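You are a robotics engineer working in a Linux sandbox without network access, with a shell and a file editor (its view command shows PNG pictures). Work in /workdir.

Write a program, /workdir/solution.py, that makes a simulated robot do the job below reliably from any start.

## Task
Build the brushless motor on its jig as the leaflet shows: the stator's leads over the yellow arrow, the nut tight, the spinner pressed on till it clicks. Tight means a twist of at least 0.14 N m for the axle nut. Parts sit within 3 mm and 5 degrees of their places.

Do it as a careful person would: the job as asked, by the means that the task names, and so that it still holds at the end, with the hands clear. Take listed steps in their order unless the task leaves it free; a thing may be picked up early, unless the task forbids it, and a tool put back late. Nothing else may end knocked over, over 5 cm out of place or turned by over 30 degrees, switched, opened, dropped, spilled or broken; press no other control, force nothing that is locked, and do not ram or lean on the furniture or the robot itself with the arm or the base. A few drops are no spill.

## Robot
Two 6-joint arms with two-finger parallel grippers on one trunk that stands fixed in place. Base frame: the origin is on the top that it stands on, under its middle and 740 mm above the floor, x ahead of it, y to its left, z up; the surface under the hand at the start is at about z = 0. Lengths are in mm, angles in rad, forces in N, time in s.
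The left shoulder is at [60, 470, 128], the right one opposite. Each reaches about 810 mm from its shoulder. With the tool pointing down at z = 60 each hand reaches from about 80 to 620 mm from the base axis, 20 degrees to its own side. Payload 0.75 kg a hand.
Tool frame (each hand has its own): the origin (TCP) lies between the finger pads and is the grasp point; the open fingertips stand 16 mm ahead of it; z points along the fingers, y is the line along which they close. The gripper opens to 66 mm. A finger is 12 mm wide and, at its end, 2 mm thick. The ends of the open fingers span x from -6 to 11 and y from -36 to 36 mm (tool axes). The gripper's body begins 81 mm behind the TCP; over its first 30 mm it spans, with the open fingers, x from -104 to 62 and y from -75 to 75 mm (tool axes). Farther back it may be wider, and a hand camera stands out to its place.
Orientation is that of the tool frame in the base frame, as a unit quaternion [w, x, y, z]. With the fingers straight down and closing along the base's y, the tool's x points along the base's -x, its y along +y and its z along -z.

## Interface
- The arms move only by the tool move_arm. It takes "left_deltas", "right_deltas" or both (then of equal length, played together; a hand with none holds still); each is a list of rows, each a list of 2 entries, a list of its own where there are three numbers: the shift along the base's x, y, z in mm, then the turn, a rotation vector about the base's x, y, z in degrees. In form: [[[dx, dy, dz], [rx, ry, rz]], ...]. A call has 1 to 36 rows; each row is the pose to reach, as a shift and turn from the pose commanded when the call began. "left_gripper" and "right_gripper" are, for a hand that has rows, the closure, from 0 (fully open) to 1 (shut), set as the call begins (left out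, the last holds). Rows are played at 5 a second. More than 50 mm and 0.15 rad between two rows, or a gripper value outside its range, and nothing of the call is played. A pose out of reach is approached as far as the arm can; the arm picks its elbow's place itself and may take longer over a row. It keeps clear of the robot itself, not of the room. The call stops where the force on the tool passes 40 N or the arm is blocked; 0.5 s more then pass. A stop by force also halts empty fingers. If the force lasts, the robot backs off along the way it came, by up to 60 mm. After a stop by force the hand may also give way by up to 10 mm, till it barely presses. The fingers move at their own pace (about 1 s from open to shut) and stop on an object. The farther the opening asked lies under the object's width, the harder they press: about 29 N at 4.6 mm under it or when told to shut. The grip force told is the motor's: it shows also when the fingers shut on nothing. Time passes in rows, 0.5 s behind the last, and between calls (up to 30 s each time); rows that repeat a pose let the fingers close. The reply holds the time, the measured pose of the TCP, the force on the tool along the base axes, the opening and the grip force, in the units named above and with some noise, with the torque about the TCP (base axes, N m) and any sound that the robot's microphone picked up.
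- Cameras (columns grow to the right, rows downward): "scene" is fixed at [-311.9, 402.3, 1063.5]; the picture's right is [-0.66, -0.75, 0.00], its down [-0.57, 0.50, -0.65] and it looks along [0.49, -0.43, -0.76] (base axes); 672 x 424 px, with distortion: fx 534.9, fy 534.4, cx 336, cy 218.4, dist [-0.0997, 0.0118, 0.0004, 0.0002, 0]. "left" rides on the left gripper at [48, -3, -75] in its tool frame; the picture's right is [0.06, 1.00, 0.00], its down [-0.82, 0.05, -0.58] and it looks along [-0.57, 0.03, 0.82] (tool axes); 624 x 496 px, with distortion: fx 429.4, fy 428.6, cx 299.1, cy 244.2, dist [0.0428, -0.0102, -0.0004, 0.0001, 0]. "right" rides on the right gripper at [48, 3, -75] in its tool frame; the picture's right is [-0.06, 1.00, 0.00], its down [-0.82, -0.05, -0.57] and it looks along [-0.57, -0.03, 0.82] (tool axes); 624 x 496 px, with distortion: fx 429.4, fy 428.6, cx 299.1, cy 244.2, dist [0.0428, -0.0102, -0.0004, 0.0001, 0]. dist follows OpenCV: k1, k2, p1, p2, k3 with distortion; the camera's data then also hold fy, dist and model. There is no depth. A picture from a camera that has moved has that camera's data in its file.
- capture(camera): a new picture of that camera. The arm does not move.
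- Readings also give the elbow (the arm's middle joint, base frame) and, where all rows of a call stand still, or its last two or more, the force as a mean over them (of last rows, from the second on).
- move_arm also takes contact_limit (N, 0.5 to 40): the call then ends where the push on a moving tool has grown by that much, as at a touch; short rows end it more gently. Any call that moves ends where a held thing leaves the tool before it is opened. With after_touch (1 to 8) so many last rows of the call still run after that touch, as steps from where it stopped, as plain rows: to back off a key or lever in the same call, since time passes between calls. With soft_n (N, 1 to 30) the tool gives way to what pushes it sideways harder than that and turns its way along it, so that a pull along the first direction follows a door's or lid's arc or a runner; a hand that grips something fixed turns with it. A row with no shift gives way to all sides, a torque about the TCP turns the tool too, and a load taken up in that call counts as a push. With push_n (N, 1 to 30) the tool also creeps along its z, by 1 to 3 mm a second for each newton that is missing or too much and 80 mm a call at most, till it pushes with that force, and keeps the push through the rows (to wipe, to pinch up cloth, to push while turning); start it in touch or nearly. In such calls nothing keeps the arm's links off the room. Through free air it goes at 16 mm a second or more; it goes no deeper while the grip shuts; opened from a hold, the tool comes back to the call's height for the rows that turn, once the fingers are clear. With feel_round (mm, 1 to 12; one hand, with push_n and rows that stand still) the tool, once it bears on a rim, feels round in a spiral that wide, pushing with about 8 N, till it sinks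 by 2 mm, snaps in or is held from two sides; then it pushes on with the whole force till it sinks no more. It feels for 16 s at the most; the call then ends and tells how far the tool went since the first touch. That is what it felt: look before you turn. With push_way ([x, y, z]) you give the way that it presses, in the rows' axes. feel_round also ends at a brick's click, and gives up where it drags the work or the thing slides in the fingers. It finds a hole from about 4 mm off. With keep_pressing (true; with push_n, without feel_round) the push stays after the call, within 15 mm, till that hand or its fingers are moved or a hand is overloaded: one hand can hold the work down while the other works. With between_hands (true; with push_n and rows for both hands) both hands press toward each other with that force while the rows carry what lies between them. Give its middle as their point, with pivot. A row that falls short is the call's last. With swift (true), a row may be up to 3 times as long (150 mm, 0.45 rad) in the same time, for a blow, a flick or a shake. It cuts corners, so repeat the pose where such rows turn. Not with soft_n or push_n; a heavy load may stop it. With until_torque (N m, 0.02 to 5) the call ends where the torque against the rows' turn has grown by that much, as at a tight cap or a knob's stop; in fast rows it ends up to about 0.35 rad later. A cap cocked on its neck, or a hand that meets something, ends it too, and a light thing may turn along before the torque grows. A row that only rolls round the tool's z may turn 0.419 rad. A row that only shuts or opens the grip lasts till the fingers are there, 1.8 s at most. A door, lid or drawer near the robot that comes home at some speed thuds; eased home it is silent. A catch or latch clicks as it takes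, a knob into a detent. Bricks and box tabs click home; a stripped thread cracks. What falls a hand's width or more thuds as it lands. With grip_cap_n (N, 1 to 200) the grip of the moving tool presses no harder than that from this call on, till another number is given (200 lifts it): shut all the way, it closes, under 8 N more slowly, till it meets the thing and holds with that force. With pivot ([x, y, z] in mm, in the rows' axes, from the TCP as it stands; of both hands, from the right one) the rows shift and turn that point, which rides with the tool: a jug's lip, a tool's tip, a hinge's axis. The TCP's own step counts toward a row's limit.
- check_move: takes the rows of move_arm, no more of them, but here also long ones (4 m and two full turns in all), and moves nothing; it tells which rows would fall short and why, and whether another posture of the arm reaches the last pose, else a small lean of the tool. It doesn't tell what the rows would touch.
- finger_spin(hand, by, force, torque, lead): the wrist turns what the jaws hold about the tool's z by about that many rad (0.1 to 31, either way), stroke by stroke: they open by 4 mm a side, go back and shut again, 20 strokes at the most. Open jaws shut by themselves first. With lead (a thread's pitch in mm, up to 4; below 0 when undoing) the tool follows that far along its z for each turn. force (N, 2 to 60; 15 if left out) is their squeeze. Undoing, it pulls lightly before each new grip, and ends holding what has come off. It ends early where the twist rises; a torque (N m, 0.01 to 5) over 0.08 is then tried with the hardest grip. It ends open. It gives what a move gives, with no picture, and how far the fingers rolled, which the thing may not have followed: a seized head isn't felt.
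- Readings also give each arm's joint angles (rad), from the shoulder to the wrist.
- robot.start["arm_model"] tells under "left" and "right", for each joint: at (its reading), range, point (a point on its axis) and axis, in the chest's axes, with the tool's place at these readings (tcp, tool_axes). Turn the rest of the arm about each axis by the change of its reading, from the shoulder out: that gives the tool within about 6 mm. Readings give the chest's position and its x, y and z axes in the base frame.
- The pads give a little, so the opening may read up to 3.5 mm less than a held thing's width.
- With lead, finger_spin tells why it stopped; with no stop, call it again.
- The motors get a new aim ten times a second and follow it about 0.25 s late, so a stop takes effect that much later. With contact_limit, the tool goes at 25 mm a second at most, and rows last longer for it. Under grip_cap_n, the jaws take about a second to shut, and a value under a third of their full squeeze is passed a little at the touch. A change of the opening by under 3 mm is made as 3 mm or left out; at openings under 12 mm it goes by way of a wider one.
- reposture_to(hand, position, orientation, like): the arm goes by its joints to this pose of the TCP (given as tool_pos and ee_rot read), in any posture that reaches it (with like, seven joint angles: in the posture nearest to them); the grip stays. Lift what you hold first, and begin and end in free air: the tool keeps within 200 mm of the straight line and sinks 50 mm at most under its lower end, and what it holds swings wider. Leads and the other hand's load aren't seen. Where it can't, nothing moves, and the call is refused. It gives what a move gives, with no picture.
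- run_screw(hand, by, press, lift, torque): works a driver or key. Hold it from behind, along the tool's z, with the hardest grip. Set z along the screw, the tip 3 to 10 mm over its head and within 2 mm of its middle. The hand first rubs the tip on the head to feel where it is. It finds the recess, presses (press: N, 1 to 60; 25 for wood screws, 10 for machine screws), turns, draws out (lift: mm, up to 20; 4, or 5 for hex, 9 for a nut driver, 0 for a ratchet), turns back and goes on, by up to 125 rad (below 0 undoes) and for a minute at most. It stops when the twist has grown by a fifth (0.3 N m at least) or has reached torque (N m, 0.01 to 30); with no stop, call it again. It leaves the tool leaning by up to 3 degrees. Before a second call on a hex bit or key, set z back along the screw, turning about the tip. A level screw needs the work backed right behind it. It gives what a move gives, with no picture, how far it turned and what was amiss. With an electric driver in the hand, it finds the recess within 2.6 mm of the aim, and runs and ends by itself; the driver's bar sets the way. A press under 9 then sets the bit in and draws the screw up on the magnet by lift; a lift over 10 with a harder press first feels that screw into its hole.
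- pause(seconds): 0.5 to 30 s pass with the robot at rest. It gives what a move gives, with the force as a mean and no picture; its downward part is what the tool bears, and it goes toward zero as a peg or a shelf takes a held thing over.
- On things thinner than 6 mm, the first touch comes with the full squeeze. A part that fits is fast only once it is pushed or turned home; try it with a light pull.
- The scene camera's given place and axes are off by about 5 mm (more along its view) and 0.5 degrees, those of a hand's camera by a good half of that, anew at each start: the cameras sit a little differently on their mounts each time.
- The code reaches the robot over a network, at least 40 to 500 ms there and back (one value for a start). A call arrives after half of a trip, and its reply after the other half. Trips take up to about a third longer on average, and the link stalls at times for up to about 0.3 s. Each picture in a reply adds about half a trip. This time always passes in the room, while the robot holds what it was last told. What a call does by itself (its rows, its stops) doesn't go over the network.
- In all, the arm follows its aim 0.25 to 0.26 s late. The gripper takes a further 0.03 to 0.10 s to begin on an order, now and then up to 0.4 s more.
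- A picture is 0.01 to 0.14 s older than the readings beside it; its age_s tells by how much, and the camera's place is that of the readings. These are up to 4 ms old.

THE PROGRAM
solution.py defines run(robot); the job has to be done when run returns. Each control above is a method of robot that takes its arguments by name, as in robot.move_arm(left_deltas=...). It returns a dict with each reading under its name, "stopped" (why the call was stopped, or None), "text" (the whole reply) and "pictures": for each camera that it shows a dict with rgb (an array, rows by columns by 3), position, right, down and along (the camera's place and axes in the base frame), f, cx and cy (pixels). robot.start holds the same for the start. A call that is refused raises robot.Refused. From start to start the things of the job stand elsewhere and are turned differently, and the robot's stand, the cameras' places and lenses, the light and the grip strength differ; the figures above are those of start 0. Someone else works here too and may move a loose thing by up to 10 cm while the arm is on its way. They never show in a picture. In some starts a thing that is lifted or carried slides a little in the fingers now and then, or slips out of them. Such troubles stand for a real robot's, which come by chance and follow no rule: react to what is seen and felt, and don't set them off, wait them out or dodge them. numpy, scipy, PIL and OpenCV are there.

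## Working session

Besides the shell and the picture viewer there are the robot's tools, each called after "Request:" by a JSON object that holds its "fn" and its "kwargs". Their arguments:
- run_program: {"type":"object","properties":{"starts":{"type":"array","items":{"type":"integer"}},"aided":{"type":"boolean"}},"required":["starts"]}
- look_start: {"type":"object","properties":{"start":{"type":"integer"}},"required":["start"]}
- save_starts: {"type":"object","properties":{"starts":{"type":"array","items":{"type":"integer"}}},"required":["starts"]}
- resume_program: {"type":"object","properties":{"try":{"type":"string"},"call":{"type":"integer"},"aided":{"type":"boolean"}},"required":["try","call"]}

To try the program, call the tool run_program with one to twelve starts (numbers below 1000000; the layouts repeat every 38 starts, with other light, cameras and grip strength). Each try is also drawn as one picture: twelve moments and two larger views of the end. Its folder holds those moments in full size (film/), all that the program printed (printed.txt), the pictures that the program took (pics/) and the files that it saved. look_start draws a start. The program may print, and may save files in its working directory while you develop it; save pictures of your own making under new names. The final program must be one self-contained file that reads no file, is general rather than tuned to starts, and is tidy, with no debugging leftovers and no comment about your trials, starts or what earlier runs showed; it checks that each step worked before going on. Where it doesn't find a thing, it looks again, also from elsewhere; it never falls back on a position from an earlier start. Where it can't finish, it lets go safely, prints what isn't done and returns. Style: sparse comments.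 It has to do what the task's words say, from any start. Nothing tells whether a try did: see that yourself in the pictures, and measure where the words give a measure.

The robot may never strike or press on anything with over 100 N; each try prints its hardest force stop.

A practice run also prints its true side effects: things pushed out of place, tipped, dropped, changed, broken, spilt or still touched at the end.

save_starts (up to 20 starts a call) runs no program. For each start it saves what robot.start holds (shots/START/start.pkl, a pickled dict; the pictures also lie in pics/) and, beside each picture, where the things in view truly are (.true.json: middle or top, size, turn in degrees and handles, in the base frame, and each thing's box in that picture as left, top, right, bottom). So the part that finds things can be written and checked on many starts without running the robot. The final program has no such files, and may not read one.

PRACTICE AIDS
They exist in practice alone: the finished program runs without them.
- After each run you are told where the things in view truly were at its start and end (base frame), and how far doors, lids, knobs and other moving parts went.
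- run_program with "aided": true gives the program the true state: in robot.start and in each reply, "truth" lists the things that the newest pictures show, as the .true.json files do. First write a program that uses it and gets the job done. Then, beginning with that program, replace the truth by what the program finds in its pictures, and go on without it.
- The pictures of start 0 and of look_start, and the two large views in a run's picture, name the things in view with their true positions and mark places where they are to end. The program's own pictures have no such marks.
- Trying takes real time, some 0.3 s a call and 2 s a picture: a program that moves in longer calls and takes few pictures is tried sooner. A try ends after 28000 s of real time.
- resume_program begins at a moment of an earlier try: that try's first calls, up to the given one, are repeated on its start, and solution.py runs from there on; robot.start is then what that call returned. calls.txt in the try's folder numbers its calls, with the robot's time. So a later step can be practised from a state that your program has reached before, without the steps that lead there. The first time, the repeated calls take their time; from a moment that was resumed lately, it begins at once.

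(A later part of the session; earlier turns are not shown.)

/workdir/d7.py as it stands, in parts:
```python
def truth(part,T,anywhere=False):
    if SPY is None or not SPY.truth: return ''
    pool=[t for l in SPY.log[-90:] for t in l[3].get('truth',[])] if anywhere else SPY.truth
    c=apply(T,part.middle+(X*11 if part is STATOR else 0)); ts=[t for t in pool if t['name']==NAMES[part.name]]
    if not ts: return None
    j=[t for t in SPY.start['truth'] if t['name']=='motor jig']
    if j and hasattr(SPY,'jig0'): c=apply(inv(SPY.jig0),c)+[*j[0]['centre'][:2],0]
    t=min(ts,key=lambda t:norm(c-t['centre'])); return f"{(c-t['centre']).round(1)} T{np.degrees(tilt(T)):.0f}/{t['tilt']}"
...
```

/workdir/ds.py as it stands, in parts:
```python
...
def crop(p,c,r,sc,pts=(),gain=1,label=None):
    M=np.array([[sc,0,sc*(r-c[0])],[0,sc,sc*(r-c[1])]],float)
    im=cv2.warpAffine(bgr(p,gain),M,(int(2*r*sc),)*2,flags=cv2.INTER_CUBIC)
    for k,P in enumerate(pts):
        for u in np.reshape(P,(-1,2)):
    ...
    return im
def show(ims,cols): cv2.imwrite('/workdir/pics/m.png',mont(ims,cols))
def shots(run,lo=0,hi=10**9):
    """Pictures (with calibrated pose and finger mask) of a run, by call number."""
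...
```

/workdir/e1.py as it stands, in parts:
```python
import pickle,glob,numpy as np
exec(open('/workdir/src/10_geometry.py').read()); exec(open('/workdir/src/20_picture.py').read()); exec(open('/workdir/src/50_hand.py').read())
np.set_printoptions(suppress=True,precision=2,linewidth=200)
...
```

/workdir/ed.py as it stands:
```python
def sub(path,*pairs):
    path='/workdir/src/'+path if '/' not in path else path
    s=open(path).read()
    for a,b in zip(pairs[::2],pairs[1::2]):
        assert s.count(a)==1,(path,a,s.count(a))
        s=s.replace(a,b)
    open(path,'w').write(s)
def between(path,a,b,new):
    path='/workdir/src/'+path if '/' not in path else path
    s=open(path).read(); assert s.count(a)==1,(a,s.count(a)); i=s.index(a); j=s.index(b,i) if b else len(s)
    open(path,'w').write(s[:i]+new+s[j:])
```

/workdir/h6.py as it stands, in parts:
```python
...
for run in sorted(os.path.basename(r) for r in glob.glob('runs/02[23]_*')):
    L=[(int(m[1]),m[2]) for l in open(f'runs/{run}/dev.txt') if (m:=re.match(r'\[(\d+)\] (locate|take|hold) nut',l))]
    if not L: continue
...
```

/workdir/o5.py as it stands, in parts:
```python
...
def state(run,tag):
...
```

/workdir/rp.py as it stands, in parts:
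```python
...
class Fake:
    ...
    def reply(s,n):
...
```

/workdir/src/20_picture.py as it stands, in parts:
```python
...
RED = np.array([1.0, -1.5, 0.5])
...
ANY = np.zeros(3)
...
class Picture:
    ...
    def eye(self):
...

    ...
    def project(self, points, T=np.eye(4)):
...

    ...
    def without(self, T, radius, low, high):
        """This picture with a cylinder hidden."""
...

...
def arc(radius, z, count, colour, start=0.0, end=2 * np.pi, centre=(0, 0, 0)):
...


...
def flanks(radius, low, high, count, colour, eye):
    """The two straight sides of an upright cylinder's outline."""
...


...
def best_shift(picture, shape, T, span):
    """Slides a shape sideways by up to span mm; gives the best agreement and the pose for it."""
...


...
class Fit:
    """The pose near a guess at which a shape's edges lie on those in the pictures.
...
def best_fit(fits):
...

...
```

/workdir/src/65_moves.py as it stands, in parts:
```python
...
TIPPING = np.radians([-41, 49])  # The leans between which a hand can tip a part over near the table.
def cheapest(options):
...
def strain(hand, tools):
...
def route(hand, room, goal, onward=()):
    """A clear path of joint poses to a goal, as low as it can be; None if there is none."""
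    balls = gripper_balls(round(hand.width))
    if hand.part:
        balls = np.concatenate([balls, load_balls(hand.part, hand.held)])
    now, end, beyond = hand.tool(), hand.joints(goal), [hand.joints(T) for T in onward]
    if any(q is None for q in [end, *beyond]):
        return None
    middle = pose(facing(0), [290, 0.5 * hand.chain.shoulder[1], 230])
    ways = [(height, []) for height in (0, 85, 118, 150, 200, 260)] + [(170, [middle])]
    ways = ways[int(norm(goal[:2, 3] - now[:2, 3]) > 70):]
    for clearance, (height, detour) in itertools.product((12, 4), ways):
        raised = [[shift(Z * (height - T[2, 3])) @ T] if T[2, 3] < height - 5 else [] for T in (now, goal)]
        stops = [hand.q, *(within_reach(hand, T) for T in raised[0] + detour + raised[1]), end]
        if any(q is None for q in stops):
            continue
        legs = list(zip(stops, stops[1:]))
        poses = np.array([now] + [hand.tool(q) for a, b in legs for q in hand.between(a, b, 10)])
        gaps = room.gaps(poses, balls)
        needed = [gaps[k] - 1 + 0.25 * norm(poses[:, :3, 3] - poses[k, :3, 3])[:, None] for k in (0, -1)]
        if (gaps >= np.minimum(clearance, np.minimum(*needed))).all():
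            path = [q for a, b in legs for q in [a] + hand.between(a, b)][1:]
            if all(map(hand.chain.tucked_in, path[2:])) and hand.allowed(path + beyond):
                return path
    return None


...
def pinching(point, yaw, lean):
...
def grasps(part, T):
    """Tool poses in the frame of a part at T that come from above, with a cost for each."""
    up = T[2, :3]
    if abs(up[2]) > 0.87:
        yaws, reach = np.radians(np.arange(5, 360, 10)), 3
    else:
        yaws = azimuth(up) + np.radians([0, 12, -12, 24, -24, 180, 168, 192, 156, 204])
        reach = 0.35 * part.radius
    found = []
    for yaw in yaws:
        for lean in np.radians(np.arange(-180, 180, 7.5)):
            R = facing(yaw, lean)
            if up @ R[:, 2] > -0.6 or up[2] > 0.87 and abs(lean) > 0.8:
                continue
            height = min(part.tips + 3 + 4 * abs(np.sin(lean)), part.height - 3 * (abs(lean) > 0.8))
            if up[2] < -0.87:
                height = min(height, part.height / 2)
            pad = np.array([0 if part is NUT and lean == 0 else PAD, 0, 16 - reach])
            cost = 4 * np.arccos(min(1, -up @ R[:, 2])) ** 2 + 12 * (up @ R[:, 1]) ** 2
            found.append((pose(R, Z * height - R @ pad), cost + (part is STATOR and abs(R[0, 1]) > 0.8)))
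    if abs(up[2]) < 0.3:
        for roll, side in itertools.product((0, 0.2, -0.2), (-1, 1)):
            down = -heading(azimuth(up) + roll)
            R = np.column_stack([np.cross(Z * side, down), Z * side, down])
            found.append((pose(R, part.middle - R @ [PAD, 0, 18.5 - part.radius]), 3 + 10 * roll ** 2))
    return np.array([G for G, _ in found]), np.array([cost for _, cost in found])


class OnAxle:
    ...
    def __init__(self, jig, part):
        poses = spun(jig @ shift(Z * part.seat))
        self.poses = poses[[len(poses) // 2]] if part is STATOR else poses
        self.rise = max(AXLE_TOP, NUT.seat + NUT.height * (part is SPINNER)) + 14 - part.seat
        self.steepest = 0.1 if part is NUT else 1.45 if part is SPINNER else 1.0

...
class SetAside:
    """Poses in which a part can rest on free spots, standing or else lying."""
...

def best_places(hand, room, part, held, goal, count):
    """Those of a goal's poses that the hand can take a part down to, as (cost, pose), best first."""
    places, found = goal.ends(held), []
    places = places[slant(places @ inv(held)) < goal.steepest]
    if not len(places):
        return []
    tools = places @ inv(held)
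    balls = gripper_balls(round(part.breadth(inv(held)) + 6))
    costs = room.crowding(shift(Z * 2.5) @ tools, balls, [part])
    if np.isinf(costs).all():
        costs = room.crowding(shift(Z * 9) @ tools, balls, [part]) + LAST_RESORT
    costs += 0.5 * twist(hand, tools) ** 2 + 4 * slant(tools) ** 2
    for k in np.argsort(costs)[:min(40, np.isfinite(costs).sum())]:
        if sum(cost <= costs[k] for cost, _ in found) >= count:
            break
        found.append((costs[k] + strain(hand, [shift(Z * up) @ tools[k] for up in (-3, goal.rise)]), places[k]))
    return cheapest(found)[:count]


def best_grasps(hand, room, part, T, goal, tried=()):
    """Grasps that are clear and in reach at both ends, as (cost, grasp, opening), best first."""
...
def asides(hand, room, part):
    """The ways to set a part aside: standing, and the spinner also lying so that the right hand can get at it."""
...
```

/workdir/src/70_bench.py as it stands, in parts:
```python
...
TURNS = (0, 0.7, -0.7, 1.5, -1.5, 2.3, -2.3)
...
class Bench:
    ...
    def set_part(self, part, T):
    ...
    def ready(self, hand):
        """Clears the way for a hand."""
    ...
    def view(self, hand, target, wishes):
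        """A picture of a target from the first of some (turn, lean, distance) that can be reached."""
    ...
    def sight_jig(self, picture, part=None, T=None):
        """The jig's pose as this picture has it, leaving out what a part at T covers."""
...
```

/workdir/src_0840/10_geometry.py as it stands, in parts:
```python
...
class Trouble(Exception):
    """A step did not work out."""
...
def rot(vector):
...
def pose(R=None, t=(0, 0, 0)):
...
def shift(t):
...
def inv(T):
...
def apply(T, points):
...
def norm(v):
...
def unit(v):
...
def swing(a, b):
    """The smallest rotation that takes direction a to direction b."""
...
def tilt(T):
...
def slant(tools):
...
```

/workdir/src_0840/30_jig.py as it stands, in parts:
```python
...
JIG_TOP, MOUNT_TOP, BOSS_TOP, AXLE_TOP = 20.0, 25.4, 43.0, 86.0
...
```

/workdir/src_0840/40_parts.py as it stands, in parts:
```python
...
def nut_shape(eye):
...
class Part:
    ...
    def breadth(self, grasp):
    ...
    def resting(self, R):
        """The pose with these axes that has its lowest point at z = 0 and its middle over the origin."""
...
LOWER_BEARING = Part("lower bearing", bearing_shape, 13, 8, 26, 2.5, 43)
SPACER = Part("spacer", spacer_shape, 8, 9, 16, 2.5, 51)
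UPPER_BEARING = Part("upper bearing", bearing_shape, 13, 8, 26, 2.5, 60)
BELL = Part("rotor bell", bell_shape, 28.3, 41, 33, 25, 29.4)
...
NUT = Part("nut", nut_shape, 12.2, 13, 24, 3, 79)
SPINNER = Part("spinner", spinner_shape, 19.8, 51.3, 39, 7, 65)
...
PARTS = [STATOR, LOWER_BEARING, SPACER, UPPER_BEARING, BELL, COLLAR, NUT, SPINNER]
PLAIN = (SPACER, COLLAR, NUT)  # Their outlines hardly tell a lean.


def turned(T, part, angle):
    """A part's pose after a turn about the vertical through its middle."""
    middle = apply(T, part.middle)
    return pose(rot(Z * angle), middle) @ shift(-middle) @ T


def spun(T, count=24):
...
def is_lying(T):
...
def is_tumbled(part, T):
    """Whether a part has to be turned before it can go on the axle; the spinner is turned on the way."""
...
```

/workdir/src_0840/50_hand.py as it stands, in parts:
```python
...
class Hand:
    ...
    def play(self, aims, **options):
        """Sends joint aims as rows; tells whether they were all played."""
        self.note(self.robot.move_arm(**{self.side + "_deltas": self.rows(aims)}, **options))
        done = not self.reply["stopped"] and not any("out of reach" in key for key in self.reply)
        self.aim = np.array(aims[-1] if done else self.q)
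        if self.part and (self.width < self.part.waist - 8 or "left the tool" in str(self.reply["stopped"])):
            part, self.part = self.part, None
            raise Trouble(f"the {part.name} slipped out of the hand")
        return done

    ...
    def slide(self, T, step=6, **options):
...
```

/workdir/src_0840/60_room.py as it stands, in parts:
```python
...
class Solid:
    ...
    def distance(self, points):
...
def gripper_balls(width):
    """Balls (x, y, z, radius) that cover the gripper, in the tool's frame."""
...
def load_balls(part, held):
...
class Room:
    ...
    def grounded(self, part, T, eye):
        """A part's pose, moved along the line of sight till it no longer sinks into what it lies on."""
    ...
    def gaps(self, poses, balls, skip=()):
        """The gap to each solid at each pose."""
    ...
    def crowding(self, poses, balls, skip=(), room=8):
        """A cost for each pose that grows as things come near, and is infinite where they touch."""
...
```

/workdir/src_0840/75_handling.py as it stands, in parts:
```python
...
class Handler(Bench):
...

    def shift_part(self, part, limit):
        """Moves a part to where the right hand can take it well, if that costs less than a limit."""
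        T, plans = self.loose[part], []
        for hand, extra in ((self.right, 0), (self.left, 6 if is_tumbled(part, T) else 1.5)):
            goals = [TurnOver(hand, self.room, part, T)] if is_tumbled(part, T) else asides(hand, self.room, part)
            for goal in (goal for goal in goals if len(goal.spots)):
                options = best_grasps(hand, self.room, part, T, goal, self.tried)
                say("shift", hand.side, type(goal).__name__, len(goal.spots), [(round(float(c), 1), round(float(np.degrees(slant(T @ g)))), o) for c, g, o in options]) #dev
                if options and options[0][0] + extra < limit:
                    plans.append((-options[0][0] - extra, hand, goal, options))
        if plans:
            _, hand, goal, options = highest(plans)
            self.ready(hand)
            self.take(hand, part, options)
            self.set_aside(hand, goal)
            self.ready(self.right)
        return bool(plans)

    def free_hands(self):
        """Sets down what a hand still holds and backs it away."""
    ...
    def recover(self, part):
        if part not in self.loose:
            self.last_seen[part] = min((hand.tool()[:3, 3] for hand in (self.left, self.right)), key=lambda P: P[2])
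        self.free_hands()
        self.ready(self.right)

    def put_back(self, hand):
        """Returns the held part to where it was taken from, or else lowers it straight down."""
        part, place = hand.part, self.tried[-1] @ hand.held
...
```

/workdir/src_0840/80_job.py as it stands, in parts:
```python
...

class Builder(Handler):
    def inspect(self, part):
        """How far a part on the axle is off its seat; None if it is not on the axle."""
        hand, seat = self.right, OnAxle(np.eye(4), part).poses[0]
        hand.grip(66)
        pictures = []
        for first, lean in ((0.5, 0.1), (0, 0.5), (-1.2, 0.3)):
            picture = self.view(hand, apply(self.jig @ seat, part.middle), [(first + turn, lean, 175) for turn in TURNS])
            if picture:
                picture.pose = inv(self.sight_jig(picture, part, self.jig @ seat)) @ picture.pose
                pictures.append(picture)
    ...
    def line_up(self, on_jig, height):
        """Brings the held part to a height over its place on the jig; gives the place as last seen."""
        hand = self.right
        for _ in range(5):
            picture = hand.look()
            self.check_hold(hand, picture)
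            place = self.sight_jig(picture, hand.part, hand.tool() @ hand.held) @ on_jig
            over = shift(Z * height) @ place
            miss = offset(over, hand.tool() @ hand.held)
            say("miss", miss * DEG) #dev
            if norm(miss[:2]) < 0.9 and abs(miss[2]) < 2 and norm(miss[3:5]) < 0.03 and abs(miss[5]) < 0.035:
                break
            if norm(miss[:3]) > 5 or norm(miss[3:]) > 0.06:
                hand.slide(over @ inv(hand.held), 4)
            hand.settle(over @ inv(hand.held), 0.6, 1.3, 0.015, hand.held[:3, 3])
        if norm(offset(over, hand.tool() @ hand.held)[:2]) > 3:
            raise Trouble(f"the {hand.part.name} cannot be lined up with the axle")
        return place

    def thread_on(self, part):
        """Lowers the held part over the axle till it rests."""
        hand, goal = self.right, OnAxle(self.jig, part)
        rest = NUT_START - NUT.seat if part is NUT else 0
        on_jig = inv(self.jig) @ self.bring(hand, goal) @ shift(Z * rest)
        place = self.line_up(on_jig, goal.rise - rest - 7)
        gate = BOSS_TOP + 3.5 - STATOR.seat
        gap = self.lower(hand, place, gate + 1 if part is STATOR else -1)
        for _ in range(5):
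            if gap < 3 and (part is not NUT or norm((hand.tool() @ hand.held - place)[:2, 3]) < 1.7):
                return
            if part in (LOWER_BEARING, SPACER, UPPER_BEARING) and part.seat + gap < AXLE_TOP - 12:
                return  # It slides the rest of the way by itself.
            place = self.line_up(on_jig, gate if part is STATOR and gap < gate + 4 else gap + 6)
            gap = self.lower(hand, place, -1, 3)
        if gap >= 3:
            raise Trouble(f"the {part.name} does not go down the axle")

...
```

```bash
cd /workdir && cat > o8.py <<'E'
from o5 import *
run='029_start81'; b=state(run,'spinner'); h=b.right
P,d=shots(run,505,520); L={l[0]:l for l in d['log']}
fits=[f for f in d['fits'] if f[0]==512 and 'spin' in f[1]]
T=max(fits,key=lambda f:f[3])[5]; p=[p for p in P if p.n==512][0]
tool=p.pose@inv(p.seat); held=inv(tool)@T
rows=np.array(L[514][2]['right_deltas']); 
# commanded pose at start of 514 ~ tool at 512 (lead ignored)
pts=np.concatenate([arc(19.8,z,72,ANY)[:,0] for z in(0,5,10,15)])
for k,(dp,dr) in enumerate(rows):
    C=pose(rot(np.radians(dr))@tool[:3,:3],tool[:3,3]+dp); W=apply(inv(b.jig)@C@held,pts)
    g=b.room.gaps(C,np.c_[apply(held,pts),0*pts[:,0]],[n for n in b.room.solids if n!='axle']).min()
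    g2=b.room.gaps(C,load_balls(SPINNER,held),[n for n in b.room.solids if n!='axle']).min()
    if k>12: print(k,C[:3,3].round(0),(inv(b.jig)@C@held)[:3,3].round(0),np.degrees(tilt(C@held)).round(),round(g,1),round(g2,1))
print(L[514][3]['right_joint angles'],L[511][3]['right_joint angles'], b.stack)
E
python3 o8.py
```

```text
13 [ 153. -215.   72.] [-176.  -70.   52.] 43.0 130.5 130.5
14 [ 154. -205.   74.] [-176.  -59.   54.] 39.0 126.4 126.4
15 [ 158. -195.   77.] [-174.  -48.   56.] 35.0 121.2 121.2
16 [ 163. -185.   80.] [-169.  -38.   59.] 31.0 114.8 114.8
17 [ 171. -176.   84.] [-163.  -27.   63.] 28.0 107.4 107.4
18 [ 180. -167.   88.] [-154.  -18.   67.] 24.0 99.2 99.2
19 [ 192. -160.   92.] [-143.  -10.   71.] 21.0 90.2 90.2
20 [ 205. -153.   96.] [-130.   -2.   74.] 18.0 80.7 80.8
21 [ 220. -149.  100.] [-115.    3.   78.] 15.0 71.1 71.5
22 [ 237. -145.  103.] [-99.   7.  82.] 12.0 61.0 61.2
23 [ 255. -144.  106.] [-81.   9.  85.] 10.0 47.8 47.9
24 [ 273. -145.  108.] [-62.   9.  87.] 7.0 31.0 31.2
25 [ 293. -147.  110.] [-43.   7.  89.] 6.0 11.3 11.9
26 [ 313. -152.  111.] [-23.   3.  90.] 4.0 -2.7 -2.5
27 [ 333. -159.  112.] [-2. -4. 91.] 4.0 3.1 -1.7
[0.576, 0.03, 0.0, 2.429, 1.897, 0.785, -2.358] [1.199, -0.192, 0.0, 2.454, -0.487, 0.902, -1.391] [(23.5, 25.4, 43.4), (13, 43, 51), (8, 51, 60), (13, 60, 68), (28.3, 29.4, 49.4), (16.5, 49.4, 70.4), (11, 68.4, 78.4), (12.2, 79, 92)]
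```

```bash
cd /workdir && python3 - <<'E'
import glob,re,numpy as np
E=[];B=[]
for r in sorted(glob.glob('runs/02[2-9]_*')):
    try: L=open(r+'/dev.txt').read().splitlines()
    except Exception: continue
    for i,l in enumerate(L):
        m=re.match(r'\[(\d+)\] travel (\w+) \[(.*?)\] (\w+) True \[(.*?)\]',l)
        if m:
            e=np.array(m[5].split(),float); E.append(e)
            if i+1<len(L) and '] hold' in L[i+1]: B.append((e[2],r[5:],m[1],L[i+1].split()[2],e))
E=np.array(E); print(len(E),np.percentile(E[:,2],[0,.1,1,10,50,90,99,100]).round(1),np.percentile(np.hypot(E[:,0],E[:,1]),[50,90,99,99.9,100]).round(1))
B.sort(key=lambda b:b[0]); print(len(B)); [print(b[1:]) for b in B[:12]]
E
```

```text
4375 [-17.5 -13.7  -9.4  -4.5  -0.3   3.3   6.5  21.9] [ 1.7  3.8  6.8 11.8 30.2]
313
('029_start81', '514', 'spinner', array([-29.1,   7.9, -17.5]))
('022_start73', '390', 'rotor', array([  2.4,  -0.5, -16.1]))
('027_start65', '786', 'spinner', array([ -5. ,   3.6, -13.7]))
('029_start80', '402', 'collar', array([  0.6,   4.4, -12.4]))
('029_start66', '479', 'spinner', array([  0.4,   5.6, -12.3]))
('022_start72', '383', 'rotor', array([  2.2,   2.1, -11.2]))
('022_start72', '442', 'collar', array([ -0.4,   3.2, -11.2]))
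('027_start64', '545', 'spinner', array([ 10. ,  -5. , -11.1]))
('022_start58', '509', 'spinner', array([  0.3,  -0.6, -10.4]))
('022_start70', '463', 'spinner', array([ -4.7,  -2.4, -10.3]))
('022_start72', '675', 'spinner', array([ -3.2,  -9.9, -10.3]))
('029_start82', '488', 'spinner', array([  3.8,  -4.1, -10.2]))
```

```bash
cd /workdir && cp -r src src_1010 && python3 - <<'E'
from ed import *
sub('src/65_moves.py','''    ways = ways[int(norm(goal[:2, 3] - now[:2, 3]) > 70):]
    for clearance, (height, detour) in itertools.product((12, 4), ways):
''','''    ways = ways[int(norm(goal[:2, 3] - now[:2, 3]) > 70):]
    ample = np.array([22 if name == "axle" else 12 for name, group in room.solids.items() for _ in group])
    for clearance, (height, detour) in itertools.product((ample, 12, 4), ways):
''',
'''(part is SPINNER)) + 14 - part.seat''','''(part is SPINNER)) + 22 - part.seat''')
sub('src/80_job.py','goal.rise - rest - 7)','goal.rise - rest - 15)')
E
cat src/63_search.py; grep -n "SetAside" src/*.py
```

```text
# ---------------------------------------------------------------- finding the parts

def tipped(angle, count):
    return [rot(heading(2 * np.pi * k / count) * angle) for k in range(count)]


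def usual_rests(part):
    if part is SPINNER:
        return tipped(np.pi / 2, 16)
    return [rot(Z * yaw) for yaw in ((0, 0.17, 0.35) if part is STATOR else (0,))]


def odd_rests(part):
    if part is SPINNER:
        return [np.eye(3)] + tipped(2.0, 16)
    return [lean @ R for lean in tipped(0.3, 6) for R in usual_rests(part)]


def tumbled_rests(part):
    if part is SPINNER:
        return []
    ends_alike = part not in (BELL, COLLAR)
    lying = tipped(part.lying, 16)[:8 if ends_alike else 16]
    return [R @ S for R in lying for S in usual_rests(part)] + [rot(X * np.pi)] * (part is BELL)


def best_views(pictures, point, radius, count):
    """The pictures that show a place best."""
    ranked = []
    for picture in pictures:
        ray = picture.eye - point
        shown = picture.shows(picture.project(point + radius * heading(np.arange(8) * np.pi / 4))).mean()
        if shown > 0.6 and ray[2] > 0.55 * norm(ray):
            ranked.append((shown ** 2 * ray[2] / norm(ray) ** 2, picture))
    return [picture for _, picture in sorted(ranked, key=lambda view: -view[0])[:count]]


def is_plain(picture, point, span):
    pixels = picture.project(point + lattice((-span, -span, 0), (span, span, 0), 2))
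    return (abs(sample(np.abs(picture.slopes(tuple(ANY))), pixels)) * picture.shows(pixels) > 5).sum() < 12


def is_vacant(room, part, T):
    skip = ["table", "boards", "pegs", "jig", part] + ["rails"] * (not is_tumbled(part, T))
    return room.gaps(np.eye(4), np.array([[*apply(T, part.middle), 0]]), skip).min() > 0.3 * part.height


def scan(pictures, room, part, rests, tiles):
    """The likeliest poses of a part among tiles of the table, apart from each other and from known things."""
    coarse = {picture: picture.reduced(2) if part is SPINNER else picture for picture in pictures}
    found = []
    for P in tiles:
        P = P + Z * room.ground(P)
        for picture in best_views(pictures, P, 25, 3):
            if not is_plain(picture, P + Z * 10, 40):
                found += [(*best_shift(coarse[picture], part.shape, shift(P) @ T, 36), picture) for T in rests]
    found.sort(key=lambda candidate: -candidate[0])
    reaches = (8, 5, 3, 2) if part is SPINNER else (4, 3, 2)
    fits = (Fit([picture], part.shape, T, leeway(part, T, 5, 6, 0.15), reaches)
            for score, T, picture in found if score > 0.12 and is_vacant(room, part, T))
    chosen = []
    for fit in sorted(itertools.islice(fits, 40 + 10 * len(rests)), key=lambda fit: -fit.score):
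        if all(norm(apply(fit.pose - T, part.middle)) > 18 for T in chosen):
            chosen.append(fit.pose)
    return chosen[:6]


def confirm(pictures, room, part, T):
    """How well a part near T shows in the pictures together, and its pose."""
    views = best_views(pictures, apply(T, part.middle), part.radius, 4)
    if not views:
        return 0, T
    starts = [T, best_fit(recognise(picture, part, T, 10, 6, 0.15) for picture in views).pose]
    ray = unit(views[0].eye - T[:3, 3])
    T = best_fit(Fit(views, part.shape, shift(ray * step) @ S, leeway(part, T, 8, 8, 0.15), (6, 4, 3, 2))
                 for S in starts for step in (-9, 0, 9, 18)).pose
    if part is STATOR:
        T = by_leads(views, T, 0)
    fits = [Fit([picture], part.shape, T, leeway(part, T, 1.5, 1, 0.01), (4, 3, 2)) for picture in views]
    score = sum(fit.hits for fit in fits) / (sum(fit.visible for fit in fits) + 20)
    return score, room.grounded(part, T, views[0].eye)


def find_part(pictures, room, part, tiles, mistaken, dropped):
    """The best score and pose for a part; places where it was sought in vain count for less."""
    found = [(0, None)]
    for rests, doubt in ((usual_rests, 0), (odd_rests, 0.06), (tumbled_rests, 0.06))[:2 + dropped]:
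        for T in scan(pictures, room, part, [part.resting(R) for R in rests(part)], tiles):
            score, T = confirm(pictures, room, part, T)
            if is_vacant(room, part, T):
                misses = sum(norm(T[:3, 3] - P) < 20 for P in mistaken)
                found.append((score - doubt - 0.15 * min(misses, 2), T))
        if highest(found)[0] > 0.7:
            break
    say("find", part.name, [(round(float(v), 2), apply(T, part.middle).round()) for v, T in sorted(found[1:], key=lambda f: -f[0])[:3]]) #dev
    return highest(found)


def on_axle(pictures, part, seat):
    """The best fit of a part anywhere on the axle; the pictures are posed in the jig's frame."""
    top = seat[2, 3] + part.height
    views = [picture.without(np.eye(4), 5, top + 3, AXLE_TOP) if top < AXLE_TOP - 3 else picture for picture in pictures]
    slack = leeway(part, seat, 1.5, 3, 0.05)
    fit = Fit(views, part.shape, seat, slack, (6, 4, 3, 2, 2))
    if fit.quality < 0.75:
        starts = [recognise(view, part, shift(Z * up) @ seat, 4, 5, 0.2).pose for view in views for up in (6, 15, 28)]
        fit = best_fit([fit] + [Fit(views, part.shape, T, slack, (5, 3, 2, 2)) for T in starts if norm(T[:2, 3]) < 8])
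    if part is STATOR:
        fit.pose = by_leads(views, fit.pose)
    return fit
src/65_moves.py:133:class SetAside:
src/65_moves.py:242:    goals = [SetAside(part, np.array(standing), False)]
src/65_moves.py:248:        goals.append(SetAside(part, spots[clear & (near > 230) & (near < 520)], True))
```

```bash
cd /workdir && python3 - <<'E'
from ed import *
between('src/65_moves.py','class SetAside:','def best_places','''class SetAside:
    """Poses in which a part can rest on free spots in one attitude."""
    rise, steepest = 30, 1.0

    def __init__(self, spots, rest):
        self.spots, self.rest = spots, rest

    def ends(self, held):
        return np.concatenate([spun(spot, 8) for spot in self.spots]) @ self.rest


class LayAside:
    """Poses in which a part can be laid on its side on free spots."""
    rise, steepest = 30, 1.0

    def __init__(self, part, spots):
        self.part, self.spots = part, spots

    def ends(self, held):
        back = -inv(held)[:3, 2]
        up, lean = unit(back * [1, 1, 0]), np.arcsin(back[2])
        pitch = np.clip(lean - np.clip(lean, -0.75, 0.75), -0.7, 0.3)
        return self.spots @ self.part.resting(rot(-Y * pitch) @ np.array([Z, np.cross(up, Z), up]))


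def upward(part, T):
    """The way up, in its own axes, of a tumbled part that lies on level ground as it does at T."""
    rest = part.lying if is_lying(T) else np.pi * (tilt(T) > 2)
    return unit(T[2, :3] * [1, 1, 0]) * np.sin(rest) + Z * np.cos(rest)


class TurnOver:
    """Poses in which a tumbled part can be set down as it lies, with room for the right hand to tip it over."""
    rise, steepest = 30, 1.0

    def __init__(self, hand, room, part, T):
        self.part, self.up = part, upward(part, T)
        leans = np.linspace(*TIPPING, 4) if hand.side == "right" else [0]
        sweep = np.array([pinching(Z * up, 0, lean) for up in (22 if part is BELL else 10, 50) for lean in leans])
        balls = gripper_balls(min(66, round(2 * part.radius + 10)))
        costs = [(room.crowding(S @ sweep, balls, ["table", part], 15).sum(), S)
                 for spot in free_spots(hand, room, part, 40) for S in spun(spot)]
        reached = (S for _, S in cheapest(costs) if strain(hand, S @ sweep) < 1)
        self.spots = np.array(list(itertools.islice(reached, 12)))

    def ends(self, held):
        ahead = unit(np.cross(held[1, :3], self.up))
        return self.spots @ self.part.resting(np.array([ahead, np.cross(self.up, ahead), self.up]))


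''')
sub('src/65_moves.py','goals = [SetAside(part, np.array(standing), False)]','goals = [SetAside(standing, np.eye(4))]',
'goals.append(SetAside(part, spots[clear & (near > 230) & (near < 520)], True))','goals.append(LayAside(part, spots[clear & (near > 230) & (near < 520)]))')
between('src/75_handling.py','    def shift_part','        if plans:','''    def shift_part(self, part, limit):
        """Moves a part to where the right hand can take it well, if that costs less than a limit."""
        T, plans = self.loose[part], []
        for hand, extra in ((self.right, 0), (self.left, 6 if is_tumbled(part, T) else 1.5)):
            if is_tumbled(part, T):
                rest = part.resting(T[:3, :3] @ swing(upward(part, T), T[2, :3]))
                goals = [(TurnOver(hand, self.room, part, T), 0), (SetAside(free_spots(hand, self.room, part, 5), rest), 20)]
            else:
                goals = [(goal, 0) for goal in asides(hand, self.room, part)]
            for goal, more in goals:
                options = best_grasps(hand, self.room, part, T, goal, self.tried) if len(goal.spots) else []
                say("shift", hand.side, type(goal).__name__, len(goal.spots), [(round(float(c), 1), round(float(np.degrees(slant(T @ g)))), o) for c, g, o in options]) #dev
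                if options and options[0][0] + extra + more < limit:
                    plans.append((-options[0][0] - extra - more, hand, goal, options))
''')
E
grep -n "def between" -A8 ed.py; sed -n 128,140p src/65_moves.py; grep -n "^def best_places" src/65_moves.py
cat > o8.py <<'E'
from o5 import *
run='029_start80'; b=state(run,'nut'); h=b.right
P,d=shots(run,485,488)
T=max([f for f in d['fits'] if f[0]==487 and 'nut' in f[1]],key=lambda f:f[3])[5]; T=b.room.grounded(NUT,T,P[-1].eye); print(T.round(2))
b.set_part(NUT,T)
def say(*a): print(*a)
def fake(hand,part,options): raise SystemExit(f'take {hand.side}')
b.take=fake; b.ready=lambda h:0
print({k:[round(float(s.distance(apply(T,NUT.middle)))) for s in v] for k,v in b.room.solids.items() if k in('leaflet','walls')})
import ds; ds.say=say
print(b.shift_part(NUT,np.inf))
E
python3 o8.py | cut -c1-200
```

```text
8:def between(path,a,b,new):
9-    path='/workdir/src/'+path if '/' not in path else path
10-    s=open(path).read(); assert s.count(a)==1,(a,s.count(a)); i=s.index(a); j=s.index(b,i) if b else len(s)
11-    open(path,'w').write(s[:i]+new+s[j:])

    def ends(self, held):
        return self.poses


class SetAside:
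    """Poses in which a part can rest on free spots in one attitude."""
    rise, steepest = 30, 1.0

    def __init__(self, spots, rest):
        self.spots, self.rest = spots, rest

    def ends(self, held):
183:def best_places(hand, room, part, held, goal, count):
[[  -0.19    0.15    0.97  527.06]
 [   0.01    0.99   -0.15 -325.95]
 [  -0.98   -0.02   -0.18   14.39]
 [   0.      0.      0.      1.  ]]
{'walls': [301, 175], 'leaflet': [14, 69]}
shift right TurnOver 12 []
shift right SetAside 5 []
shift left TurnOver 12 []
shift left SetAside 5 []
False
```

```bash
cd /workdir && python3 - <<'E'
from ed import *
sub('src/65_moves.py','itertools.product((0, 0.2, -0.2), (-1, 1))','itertools.product(np.linspace(-0.8, 0.8, 9), (-1, 1))')
E
python3 o8.py | cut -c1-200
```

```text
[[  -0.19    0.15    0.97  527.06]
 [   0.01    0.99   -0.15 -325.95]
 [  -0.98   -0.02   -0.18   14.39]
 [   0.      0.      0.      1.  ]]
{'walls': [301, 175], 'leaflet': [14, 69]}
shift right TurnOver 12 []
shift right SetAside 5 [(17.5, 47, 22), (17.7, 47, 22)]
shift left TurnOver 12 []
shift left SetAside 5 []take right
```

```bash
cd /workdir && python3 - <<'E'
from ed import *
sub('src/50_hand.py','''        if self.part and (self.width < self.part.waist - 8 or "left the tool" in str(self.reply["stopped"])):
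            part, self.part = self.part, None
            raise Trouble(f"the {part.name} slipped out of the hand")
''','''        if part := self.part:
            least = max(3, min(part.waist, part.breadth(inv(self.held))) - 8)
            if self.width < least or "left the tool" in str(self.reply["stopped"]):
                self.part = None
                raise Trouble(f"the {part.name} slipped out of the hand")
''')
sub('src/40_parts.py','''PLAIN = (SPACER''','''PLAIN = (SPACER''')
sub('src/40_parts.py','''def turned(T, part, angle):''','''def motor_top(eye):
    """The outline of the bell's hub, the collar and the nut, in the jig's frame."""
    nut = nut_shape(eye - Z * NUT.seat) + np.outer([NUT.seat, 0, 0, 0], Z)
    return np.concatenate([flanks(16.47, 55, 69, 8, ANY, eye), flanks(11.02, 72.5, 78, 4, RED, eye), nut])


def turned(T, part, angle):''')
E
cat > o9.py <<'E'
from o5 import *
import re
ims=[]
for run in '022_start43 022_start77 023_start44 023_start49 027_start59 028_start74 029_start78 029_start81 029_start82'.split():
    L=open(f'runs/{run}/dev.txt').read().split('===== spinner')[1].splitlines()
    ns=[int(l[1:l.index(']')]) for l in L if '] miss' in l]
    ns=ns[:2]+ns[5::9]
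    try: b=state(run,'spinner')
    except Exception as e: print(run,e); continue
    P,d=shots(run,ns[0],ns[-1]); j0=[t for t in d['start']['truth'] if t['name']=='motor jig'][0]['centre']
    for p in P:
        if p.n not in ns: continue
        T=max([f for f in d['fits'] if f[0]==p.n and 'spin' in f[1]],key=lambda f:f[3])[5]
        v=p.without(T,SPINNER.radius+1,0,SPINNER.height)
        slack=[4,4,1.5,.004,.004,1e-3]
        starts=[b.jig]+[best_shift(v,motor_top,b.jig,12)[1]]
        fit=best_fit(Fit([v],motor_top,S,slack,(12,7,5,3,2,2)) for S in starts)
        tj=[t for l in d['log'] if l[0]<=p.n+3 for t in l[3].get('truth',[]) if t['name'] in('motor jig',)][-1]['centre']
        ta=[t for l in d['log'] if l[0]<=p.n+3 for t in l[3].get('truth',[]) if 'nut' in t['name']][-1]['centre']
        print(run,p.n,fit.hits,round(fit.quality,2),(inv(d['jig0'])@fit.pose)[:3,3].round(1),'assumed',(inv(d['jig0'])@b.jig)[:2,3].round(1),'true',(np.array(ta[:2])-j0[:2]).round(1))
        ims.append(crop(p,p.project(Z*80,fit.pose),130,1,[p.project(motor_top(apply(inv(fit.pose),p.eye))[:,0],fit.pose)],label=f'{run[-2:]} {p.n}'))
show(ims,6)
E
python3 o9.py
```

```text
022_start43 504 29 0.52 [ 0.2 -4.6  2.2] assumed [ 1.9 -2.4] true [ 1. -2.]
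022_start43 507 30 0.54 [-0.1 -5.   1.8] assumed [ 1.9 -2.4] true [ 1. -2.]
022_start77 501 18 0.58 [-0.4 -2.3  1.7] assumed [ 0.4 -0.2] true [0. 0.]
022_start77 508 18 0.53 [-0.3 -2.   1.4] assumed [ 0.4 -0.2] true [0. 0.]
023_start44 616 23 0.68 [-0.  -0.   0.5] assumed [ 0.4 -0.1] true [0. 0.]
023_start44 619 23 0.68 [-0.  -0.1  0.4] assumed [ 0.4 -0.1] true [0. 0.]
023_start49 504 14 0.52 [-0.9 -0.9  1.4] assumed [0.6 0.1] true [0. 0.]
023_start49 511 18 0.58 [ 0.2 -0.8  0.4] assumed [0.6 0.1] true [0. 0.]
027_start59 704 26 0.57 [-0.2 -1.2  1.2] assumed [ 0.5 -0.1] true [0. 0.]
027_start59 707 23 0.62 [ 0.  -1.5  1. ] assumed [ 0.5 -0.1] true [0. 0.]
028_start74 513 28 0.74 [-0.2 -1.   0.9] assumed [-0.   0.1] true [0. 0.]
028_start74 521 19 0.54 [-0.4 -0.2  0.8] assumed [-0.   0.1] true [0. 0.]
029_start78 594 24 0.77 [-2.6 -1.   1.7] assumed [ 0.7 -0.3] true [ 0. -1.]
029_start78 600 21 0.58 [-2.7 -0.9  1.9] assumed [ 0.7 -0.3] true [ 0. -1.]
029_start81 515 28 0.52 [0.9 0.  2.2] assumed [0.4 0.1] true [18.  0.]
029_start81 531 18 0.32 [ 2.7 -4.8  1.6] assumed [0.4 0.1] true [33.  1.]
029_start81 555 18 0.33 [ 2.3 -3.8  1.2] assumed [0.4 0.1] true [32.  1.]
029_start81 632 30 0.75 [6.3 2.1 0.3] assumed [0.4 0.1] true [7. 2.]
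029_start81 761 26 0.65 [6.6 0.7 0.5] assumed [0.4 0.1] true [7. 1.]
029_start81 844 28 0.76 [ 6.3 -0.1  0.2] assumed [0.4 0.1] true [7. 1.]
029_start82 489 19 0.61 [-0.1  0.4  0.3] assumed [ 0.5 -0.1] true [0. 0.]
029_start82 493 10 0.4 [-0.3 -0.6  1.6] assumed [ 0.5 -0.1] true [0. 0.]
029_start82 513 9 1.0 [0.7 0.2 0. ] assumed [ 0.5 -0.1] true [0. 0.]
```

View /workdir/pics/m.png

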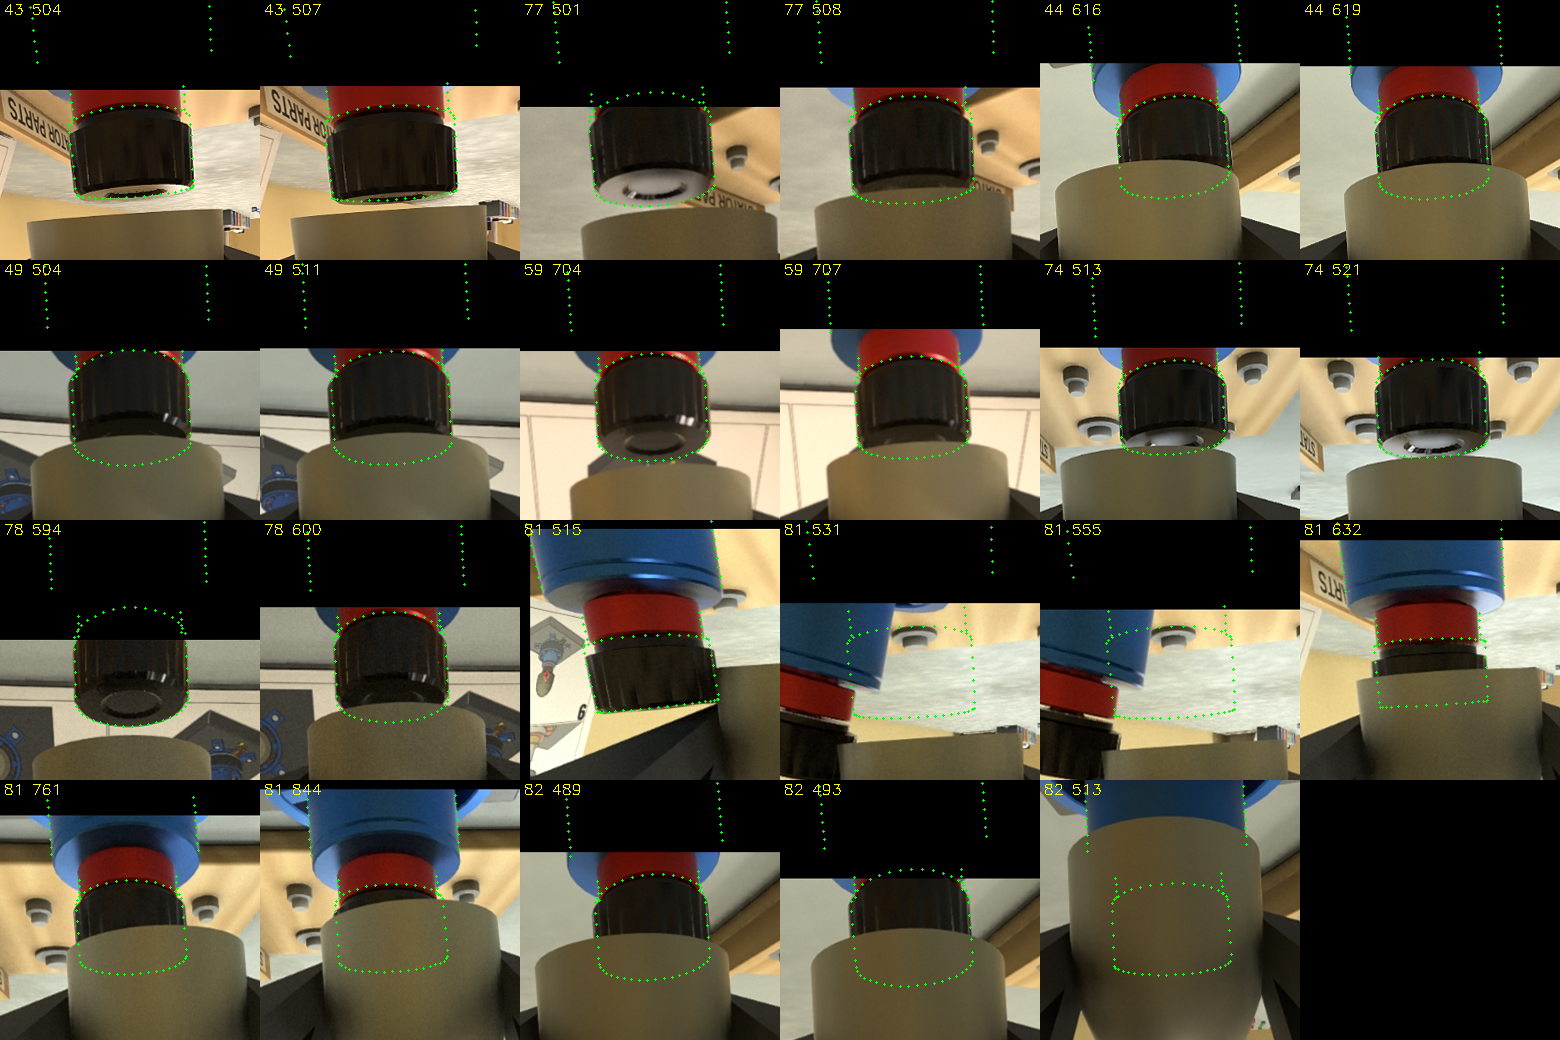

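```bash
cd /workdir && python3 - <<'E'
from ed import *
between('src/40_parts.py','def motor_top(eye):','def turned(T, part','')
sub('src/80_job.py','''            if norm(miss[:3]) > 5 or norm(miss[3:]) > 0.06:
''','''            if miss[2] < -3 and norm(miss[:2]) > 4:
                hand.slide(shift(-Z * miss[2]) @ hand.tool(), 4)
            if norm(miss[:3]) > 5 or norm(miss[3:]) > 0.06:
''',
'''            if part in (LOWER_BEARING, SPACER, UPPER_BEARING) and part.seat + gap < AXLE_TOP - 12:
                return''','''            if part in (LOWER_BEARING, SPACER, UPPER_BEARING, SPINNER) and part.seat + gap < AXLE_TOP - 10:
                return''')
sub('src/75_handling.py','''        self.free_hands()
        self.ready(self.right)
''','''        self.free_hands()
        self.ready(self.right)
        if picture := self.view(self.right, apply(self.jig, Z * 35), [(turn, 0.1, 230) for turn in TURNS]):
            self.sight_jig(picture)
''')
E
grep -n "AXLE_TOP - 10" src/80_job.py; X='\] (cal|flaws|settled|jig|miss|down) ' ./dv.sh 029_start78 485 600 | cut -c1-150 | head -50
```

```text
60:            if part in (LOWER_BEARING, SPACER, UPPER_BEARING, SPINNER) and part.seat + gap < AXLE_TOP - 10:
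[495] wrench 0.04 [0, 3, 8, 15, 14, 17, 15, 15, 18, 14, 18, 20, 18, 19, 19, 15, 27] 23.0
[500] travel right [ 327.2 -176.6  159.5] 21 True [ 0.9 -2.4 -0.3] None
[503] travel right [ 293.2 -189.8  138.8] 7 True [0.8 1.5 4.1] None
[504] inspect nut 72 0.8 [-0.3 -0.1  1.5  0.5  0.2 -0.0] truth [0.4 0.5 1. ] T1/0
[504] ===== spinner
[507] travel right [ 411.2 -423.6  111.5] 11 True [ 0.2  2.1 -1.8] None
[508] locate spinner 93 0.87 [ 2.0  0.6  0.7  0.1 -1.6 -0.0] truth [0.4 0.1 0.3] T91/91
[508] grasps []
[508] shift right SetAside 5 []
[508] shift right SetAside 37 [(3.8, 1, 66), (3.9, 1, 66), (4.2, 11, 66), (4.2, 11, 66), (4.3, 11, 66), (4.3, 11, 66), (5.3, 1, 60), (5.4, 1, 60), (5.
[508] shift left SetAside 5 []
[508] shift left SetAside 19 []
[511] travel right [ 449.4 -418.5   54.2] 18 True [-3.3  1.0 -4.3] None
[512] take spinner 62 0.93 [-0.1  0.2 -0.3 -0.1 -1.4  0.0] truth [-0.1  0.5  1.1] T89/91
[514] take spinner 51 0.91 [-0.1 -0.0 -0.1 -0.1 -0.1  0.0] truth [-0.3  0.5  1.2] T89/91
[516] gripped 46.4 33.1 [ 0.5  0.0 -0.6  0.9 -0.4  0.3] [ 1.0 -0.3  5.2]
[518] hold spinner 46.0 39 1.0 [ 0.6 -0.3  0.3  0.6 -5.3 -0.0] truth [0.1 0.9 2.4] T84/86
[520] travel right [ 178.0 -179.6   47.2] 30 True [ 0.0 -1.6 -1.0] None
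[530] travel right [ 165.1 -216.9  112.8] 2 True [-0.3 -1.6  2.2] None
[531] locate spinner 69 0.96 [ 2.9  1.2 -1.9  0.8  0.2  0.0] truth [-0.2  0.4 -0.1] T90/91
[531] grasps [(10.6, 28, 54), (12.0, 28, 48)]
[534] travel right [ 183.6 -165.7   58.8] 16 True [ 0.3  1.6 -5.5] None
[535] take spinner 67 0.94 [ 0.1 -1.1  0.3  0.9  1.1  0.0] truth [0.1 1.5 0.8] T91/91
[537] take spinner 63 0.82 [-0.3 -0.4 -0.1 -0.7  1.1  0.0] truth [0.3 1.6 0.7] T92/91
[539] TROUBLE the fingers met something beside the spinner
[544] travel right [ 166.5 -217.9  110.6] 16 True [ 1.4 -2.5  0.5] None
[545] locate spinner 70 0.97 [ 0.8 -0.7  0.5 -0.1  0.3 -0.0] truth [-0.3  1.   0.3] T90/91
[545] grasps []
[545] shift right SetAside 5 []
[545] shift right SetAside 37 [(0.3, 0, 54), (0.4, 0, 54), (0.5, 8, 54), (0.5, 7, 54), (0.6, 7, 54), (0.6, 8, 54), (1.0, 15, 54), (1.1, 15, 54), (1.2,
[545] shift left SetAside 5 []
[545] shift left SetAside 19 []
[548] travel right [ 184.4 -185.4   64.8] 15 True [ 1.3  1.1 -2.0] None
[549] take spinner 72 0.64 [1.8 0.9 0.8 1.2 0.2 0.0] truth [-0.9  1.5 -1.2] T90/91
[551] take spinner 82 0.75 [-1.0 -1.1 -0.2 -0.7  0.3  0.0] truth [-0.5  1.8 -0.2] T91/91
[562] gripped 35.9 32.7 [ 0.1 -0.6 -0.4 -0.2 -0.6  0.1] [0.0 0.5 1.1]
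[564] hold spinner 35.9 80 0.85 [ 0.1 -1.0 -0.6 -0.4 -0.0 -0.0] truth [-0.4  0.7  0.6] T91/91
[567] travel right [ 408.5 -492.1   59.0] 31 True [-4.3  1.6 -3.3] None
[578] travel right [ 379.0 -493.1  109.9] 2 True [ 0.5  0.2 -0.9] None
[579] locate spinner 89 0.83 [-0.1 -0.3  0.1 -0.3  0.7 -0.0] truth [ 1.1 -1.   0. ] T90/91
[579] grasps [(5.4, 38, 54), (5.7, 30, 54), (6.3, 23, 54), (6.5, 33, 54), (6.5, 33, 54), (7.1, 26, 54), (7.1, 26, 54), (7.2, 15, 54), (7.8, 23, 48), (
[582] travel right [ 434.2 -492.5   53.0] 7 True [-0.7  2.7 -2.3] None
[583] take spinner 64 0.98 [-0.0 -0.1  0.1  0.7 -1.7  0.0] truth [ 0.9 -1.1  1.5] T89/91
[585] take spinner 53 0.83 [-0.4  0.2 -0.0  0.0  0.7 -0.0] truth [ 0.9 -0.9  1.5] T89/91
[589] gripped 36.7 33.0 [ 0.4  0.8  0.3  0.6  0.1 -0.6] [ 3.0 -0.8 -0.1]
[591] hold spinner 36.7 43 0.9 [-0.4  0.2  0.1 -0.9  0.2 -0.0] truth [ 0.6 -0.8  1.5] T89/91
[593] travel right [ 326.6 -138.9  126.9] 27 True [ 1.6 -2.4 -0.3] None
[594] hold spinner 36.7 41 0.89 [-0.2 -0.1  0.1  0.2 -0.0  0.0] truth [-0.9  0.1  0.6] T1/2
[600] hold spinner 36.7 42 0.91 [-0.1 -0.0 -0.0  0.0 -0.0 -0.0] truth [-0.5 -0.3  1.1] T1/2
```

```bash
cd /workdir && python3 - <<'E'
from ed import *
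sub('src/80_job.py','''            if part in (LOWER_BEARING, SPACER, UPPER_BEARING, SPINNER) and part.seat + gap < AXLE_TOP - 10:
                return  # It slides the rest of the way by itself.
''','''            if part.seat + gap < SLIDES_FROM.get(part, 0):
                return
''',
'''

class Builder(Handler):''','''# With their feet below these heights, parts slide the rest of the way down by themselves.
SLIDES_FROM = {LOWER_BEARING: 74, SPACER: 74, UPPER_BEARING: 74, SPINNER: 77}


class Builder(Handler):''')
E
sed -n 1,12p src/80_job.py; ./build.sh devlog.py d7.py && python3 -c "import ast;ast.parse(open('solution.py').read())"; df -h /workdir | tail -1; du -sh runs; free -m | head -2
python3 - <<'E'
print([(s,s%38) for s in (118,119,122,116,86,87,88,89)])
E
```

```text
# ---------------------------------------------------------------- the job

NUT_START, NUT_PITCH, ROLL_END = 85.0, 1.25, 2.68
NUT_TORQUE = 0.21  # More than the 0.14 N m asked for, as the reading is noisy.
# With their feet below these heights, parts slide the rest of the way down by themselves.
SLIDES_FROM = {LOWER_BEARING: 74, SPACER: 74, UPPER_BEARING: 74, SPINNER: 77}


class Builder(Handler):
    def inspect(self, part):
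/dev/vda        252G  9.9G   72G  13% /
8.4G	runs
               total        used        free      shared  buff/cache   available
Mem:            3984         387        2917          13         921        3596
[(118, 4), (119, 5), (122, 8), (116, 2), (86, 10), (87, 11), (88, 12), (89, 13)]
```

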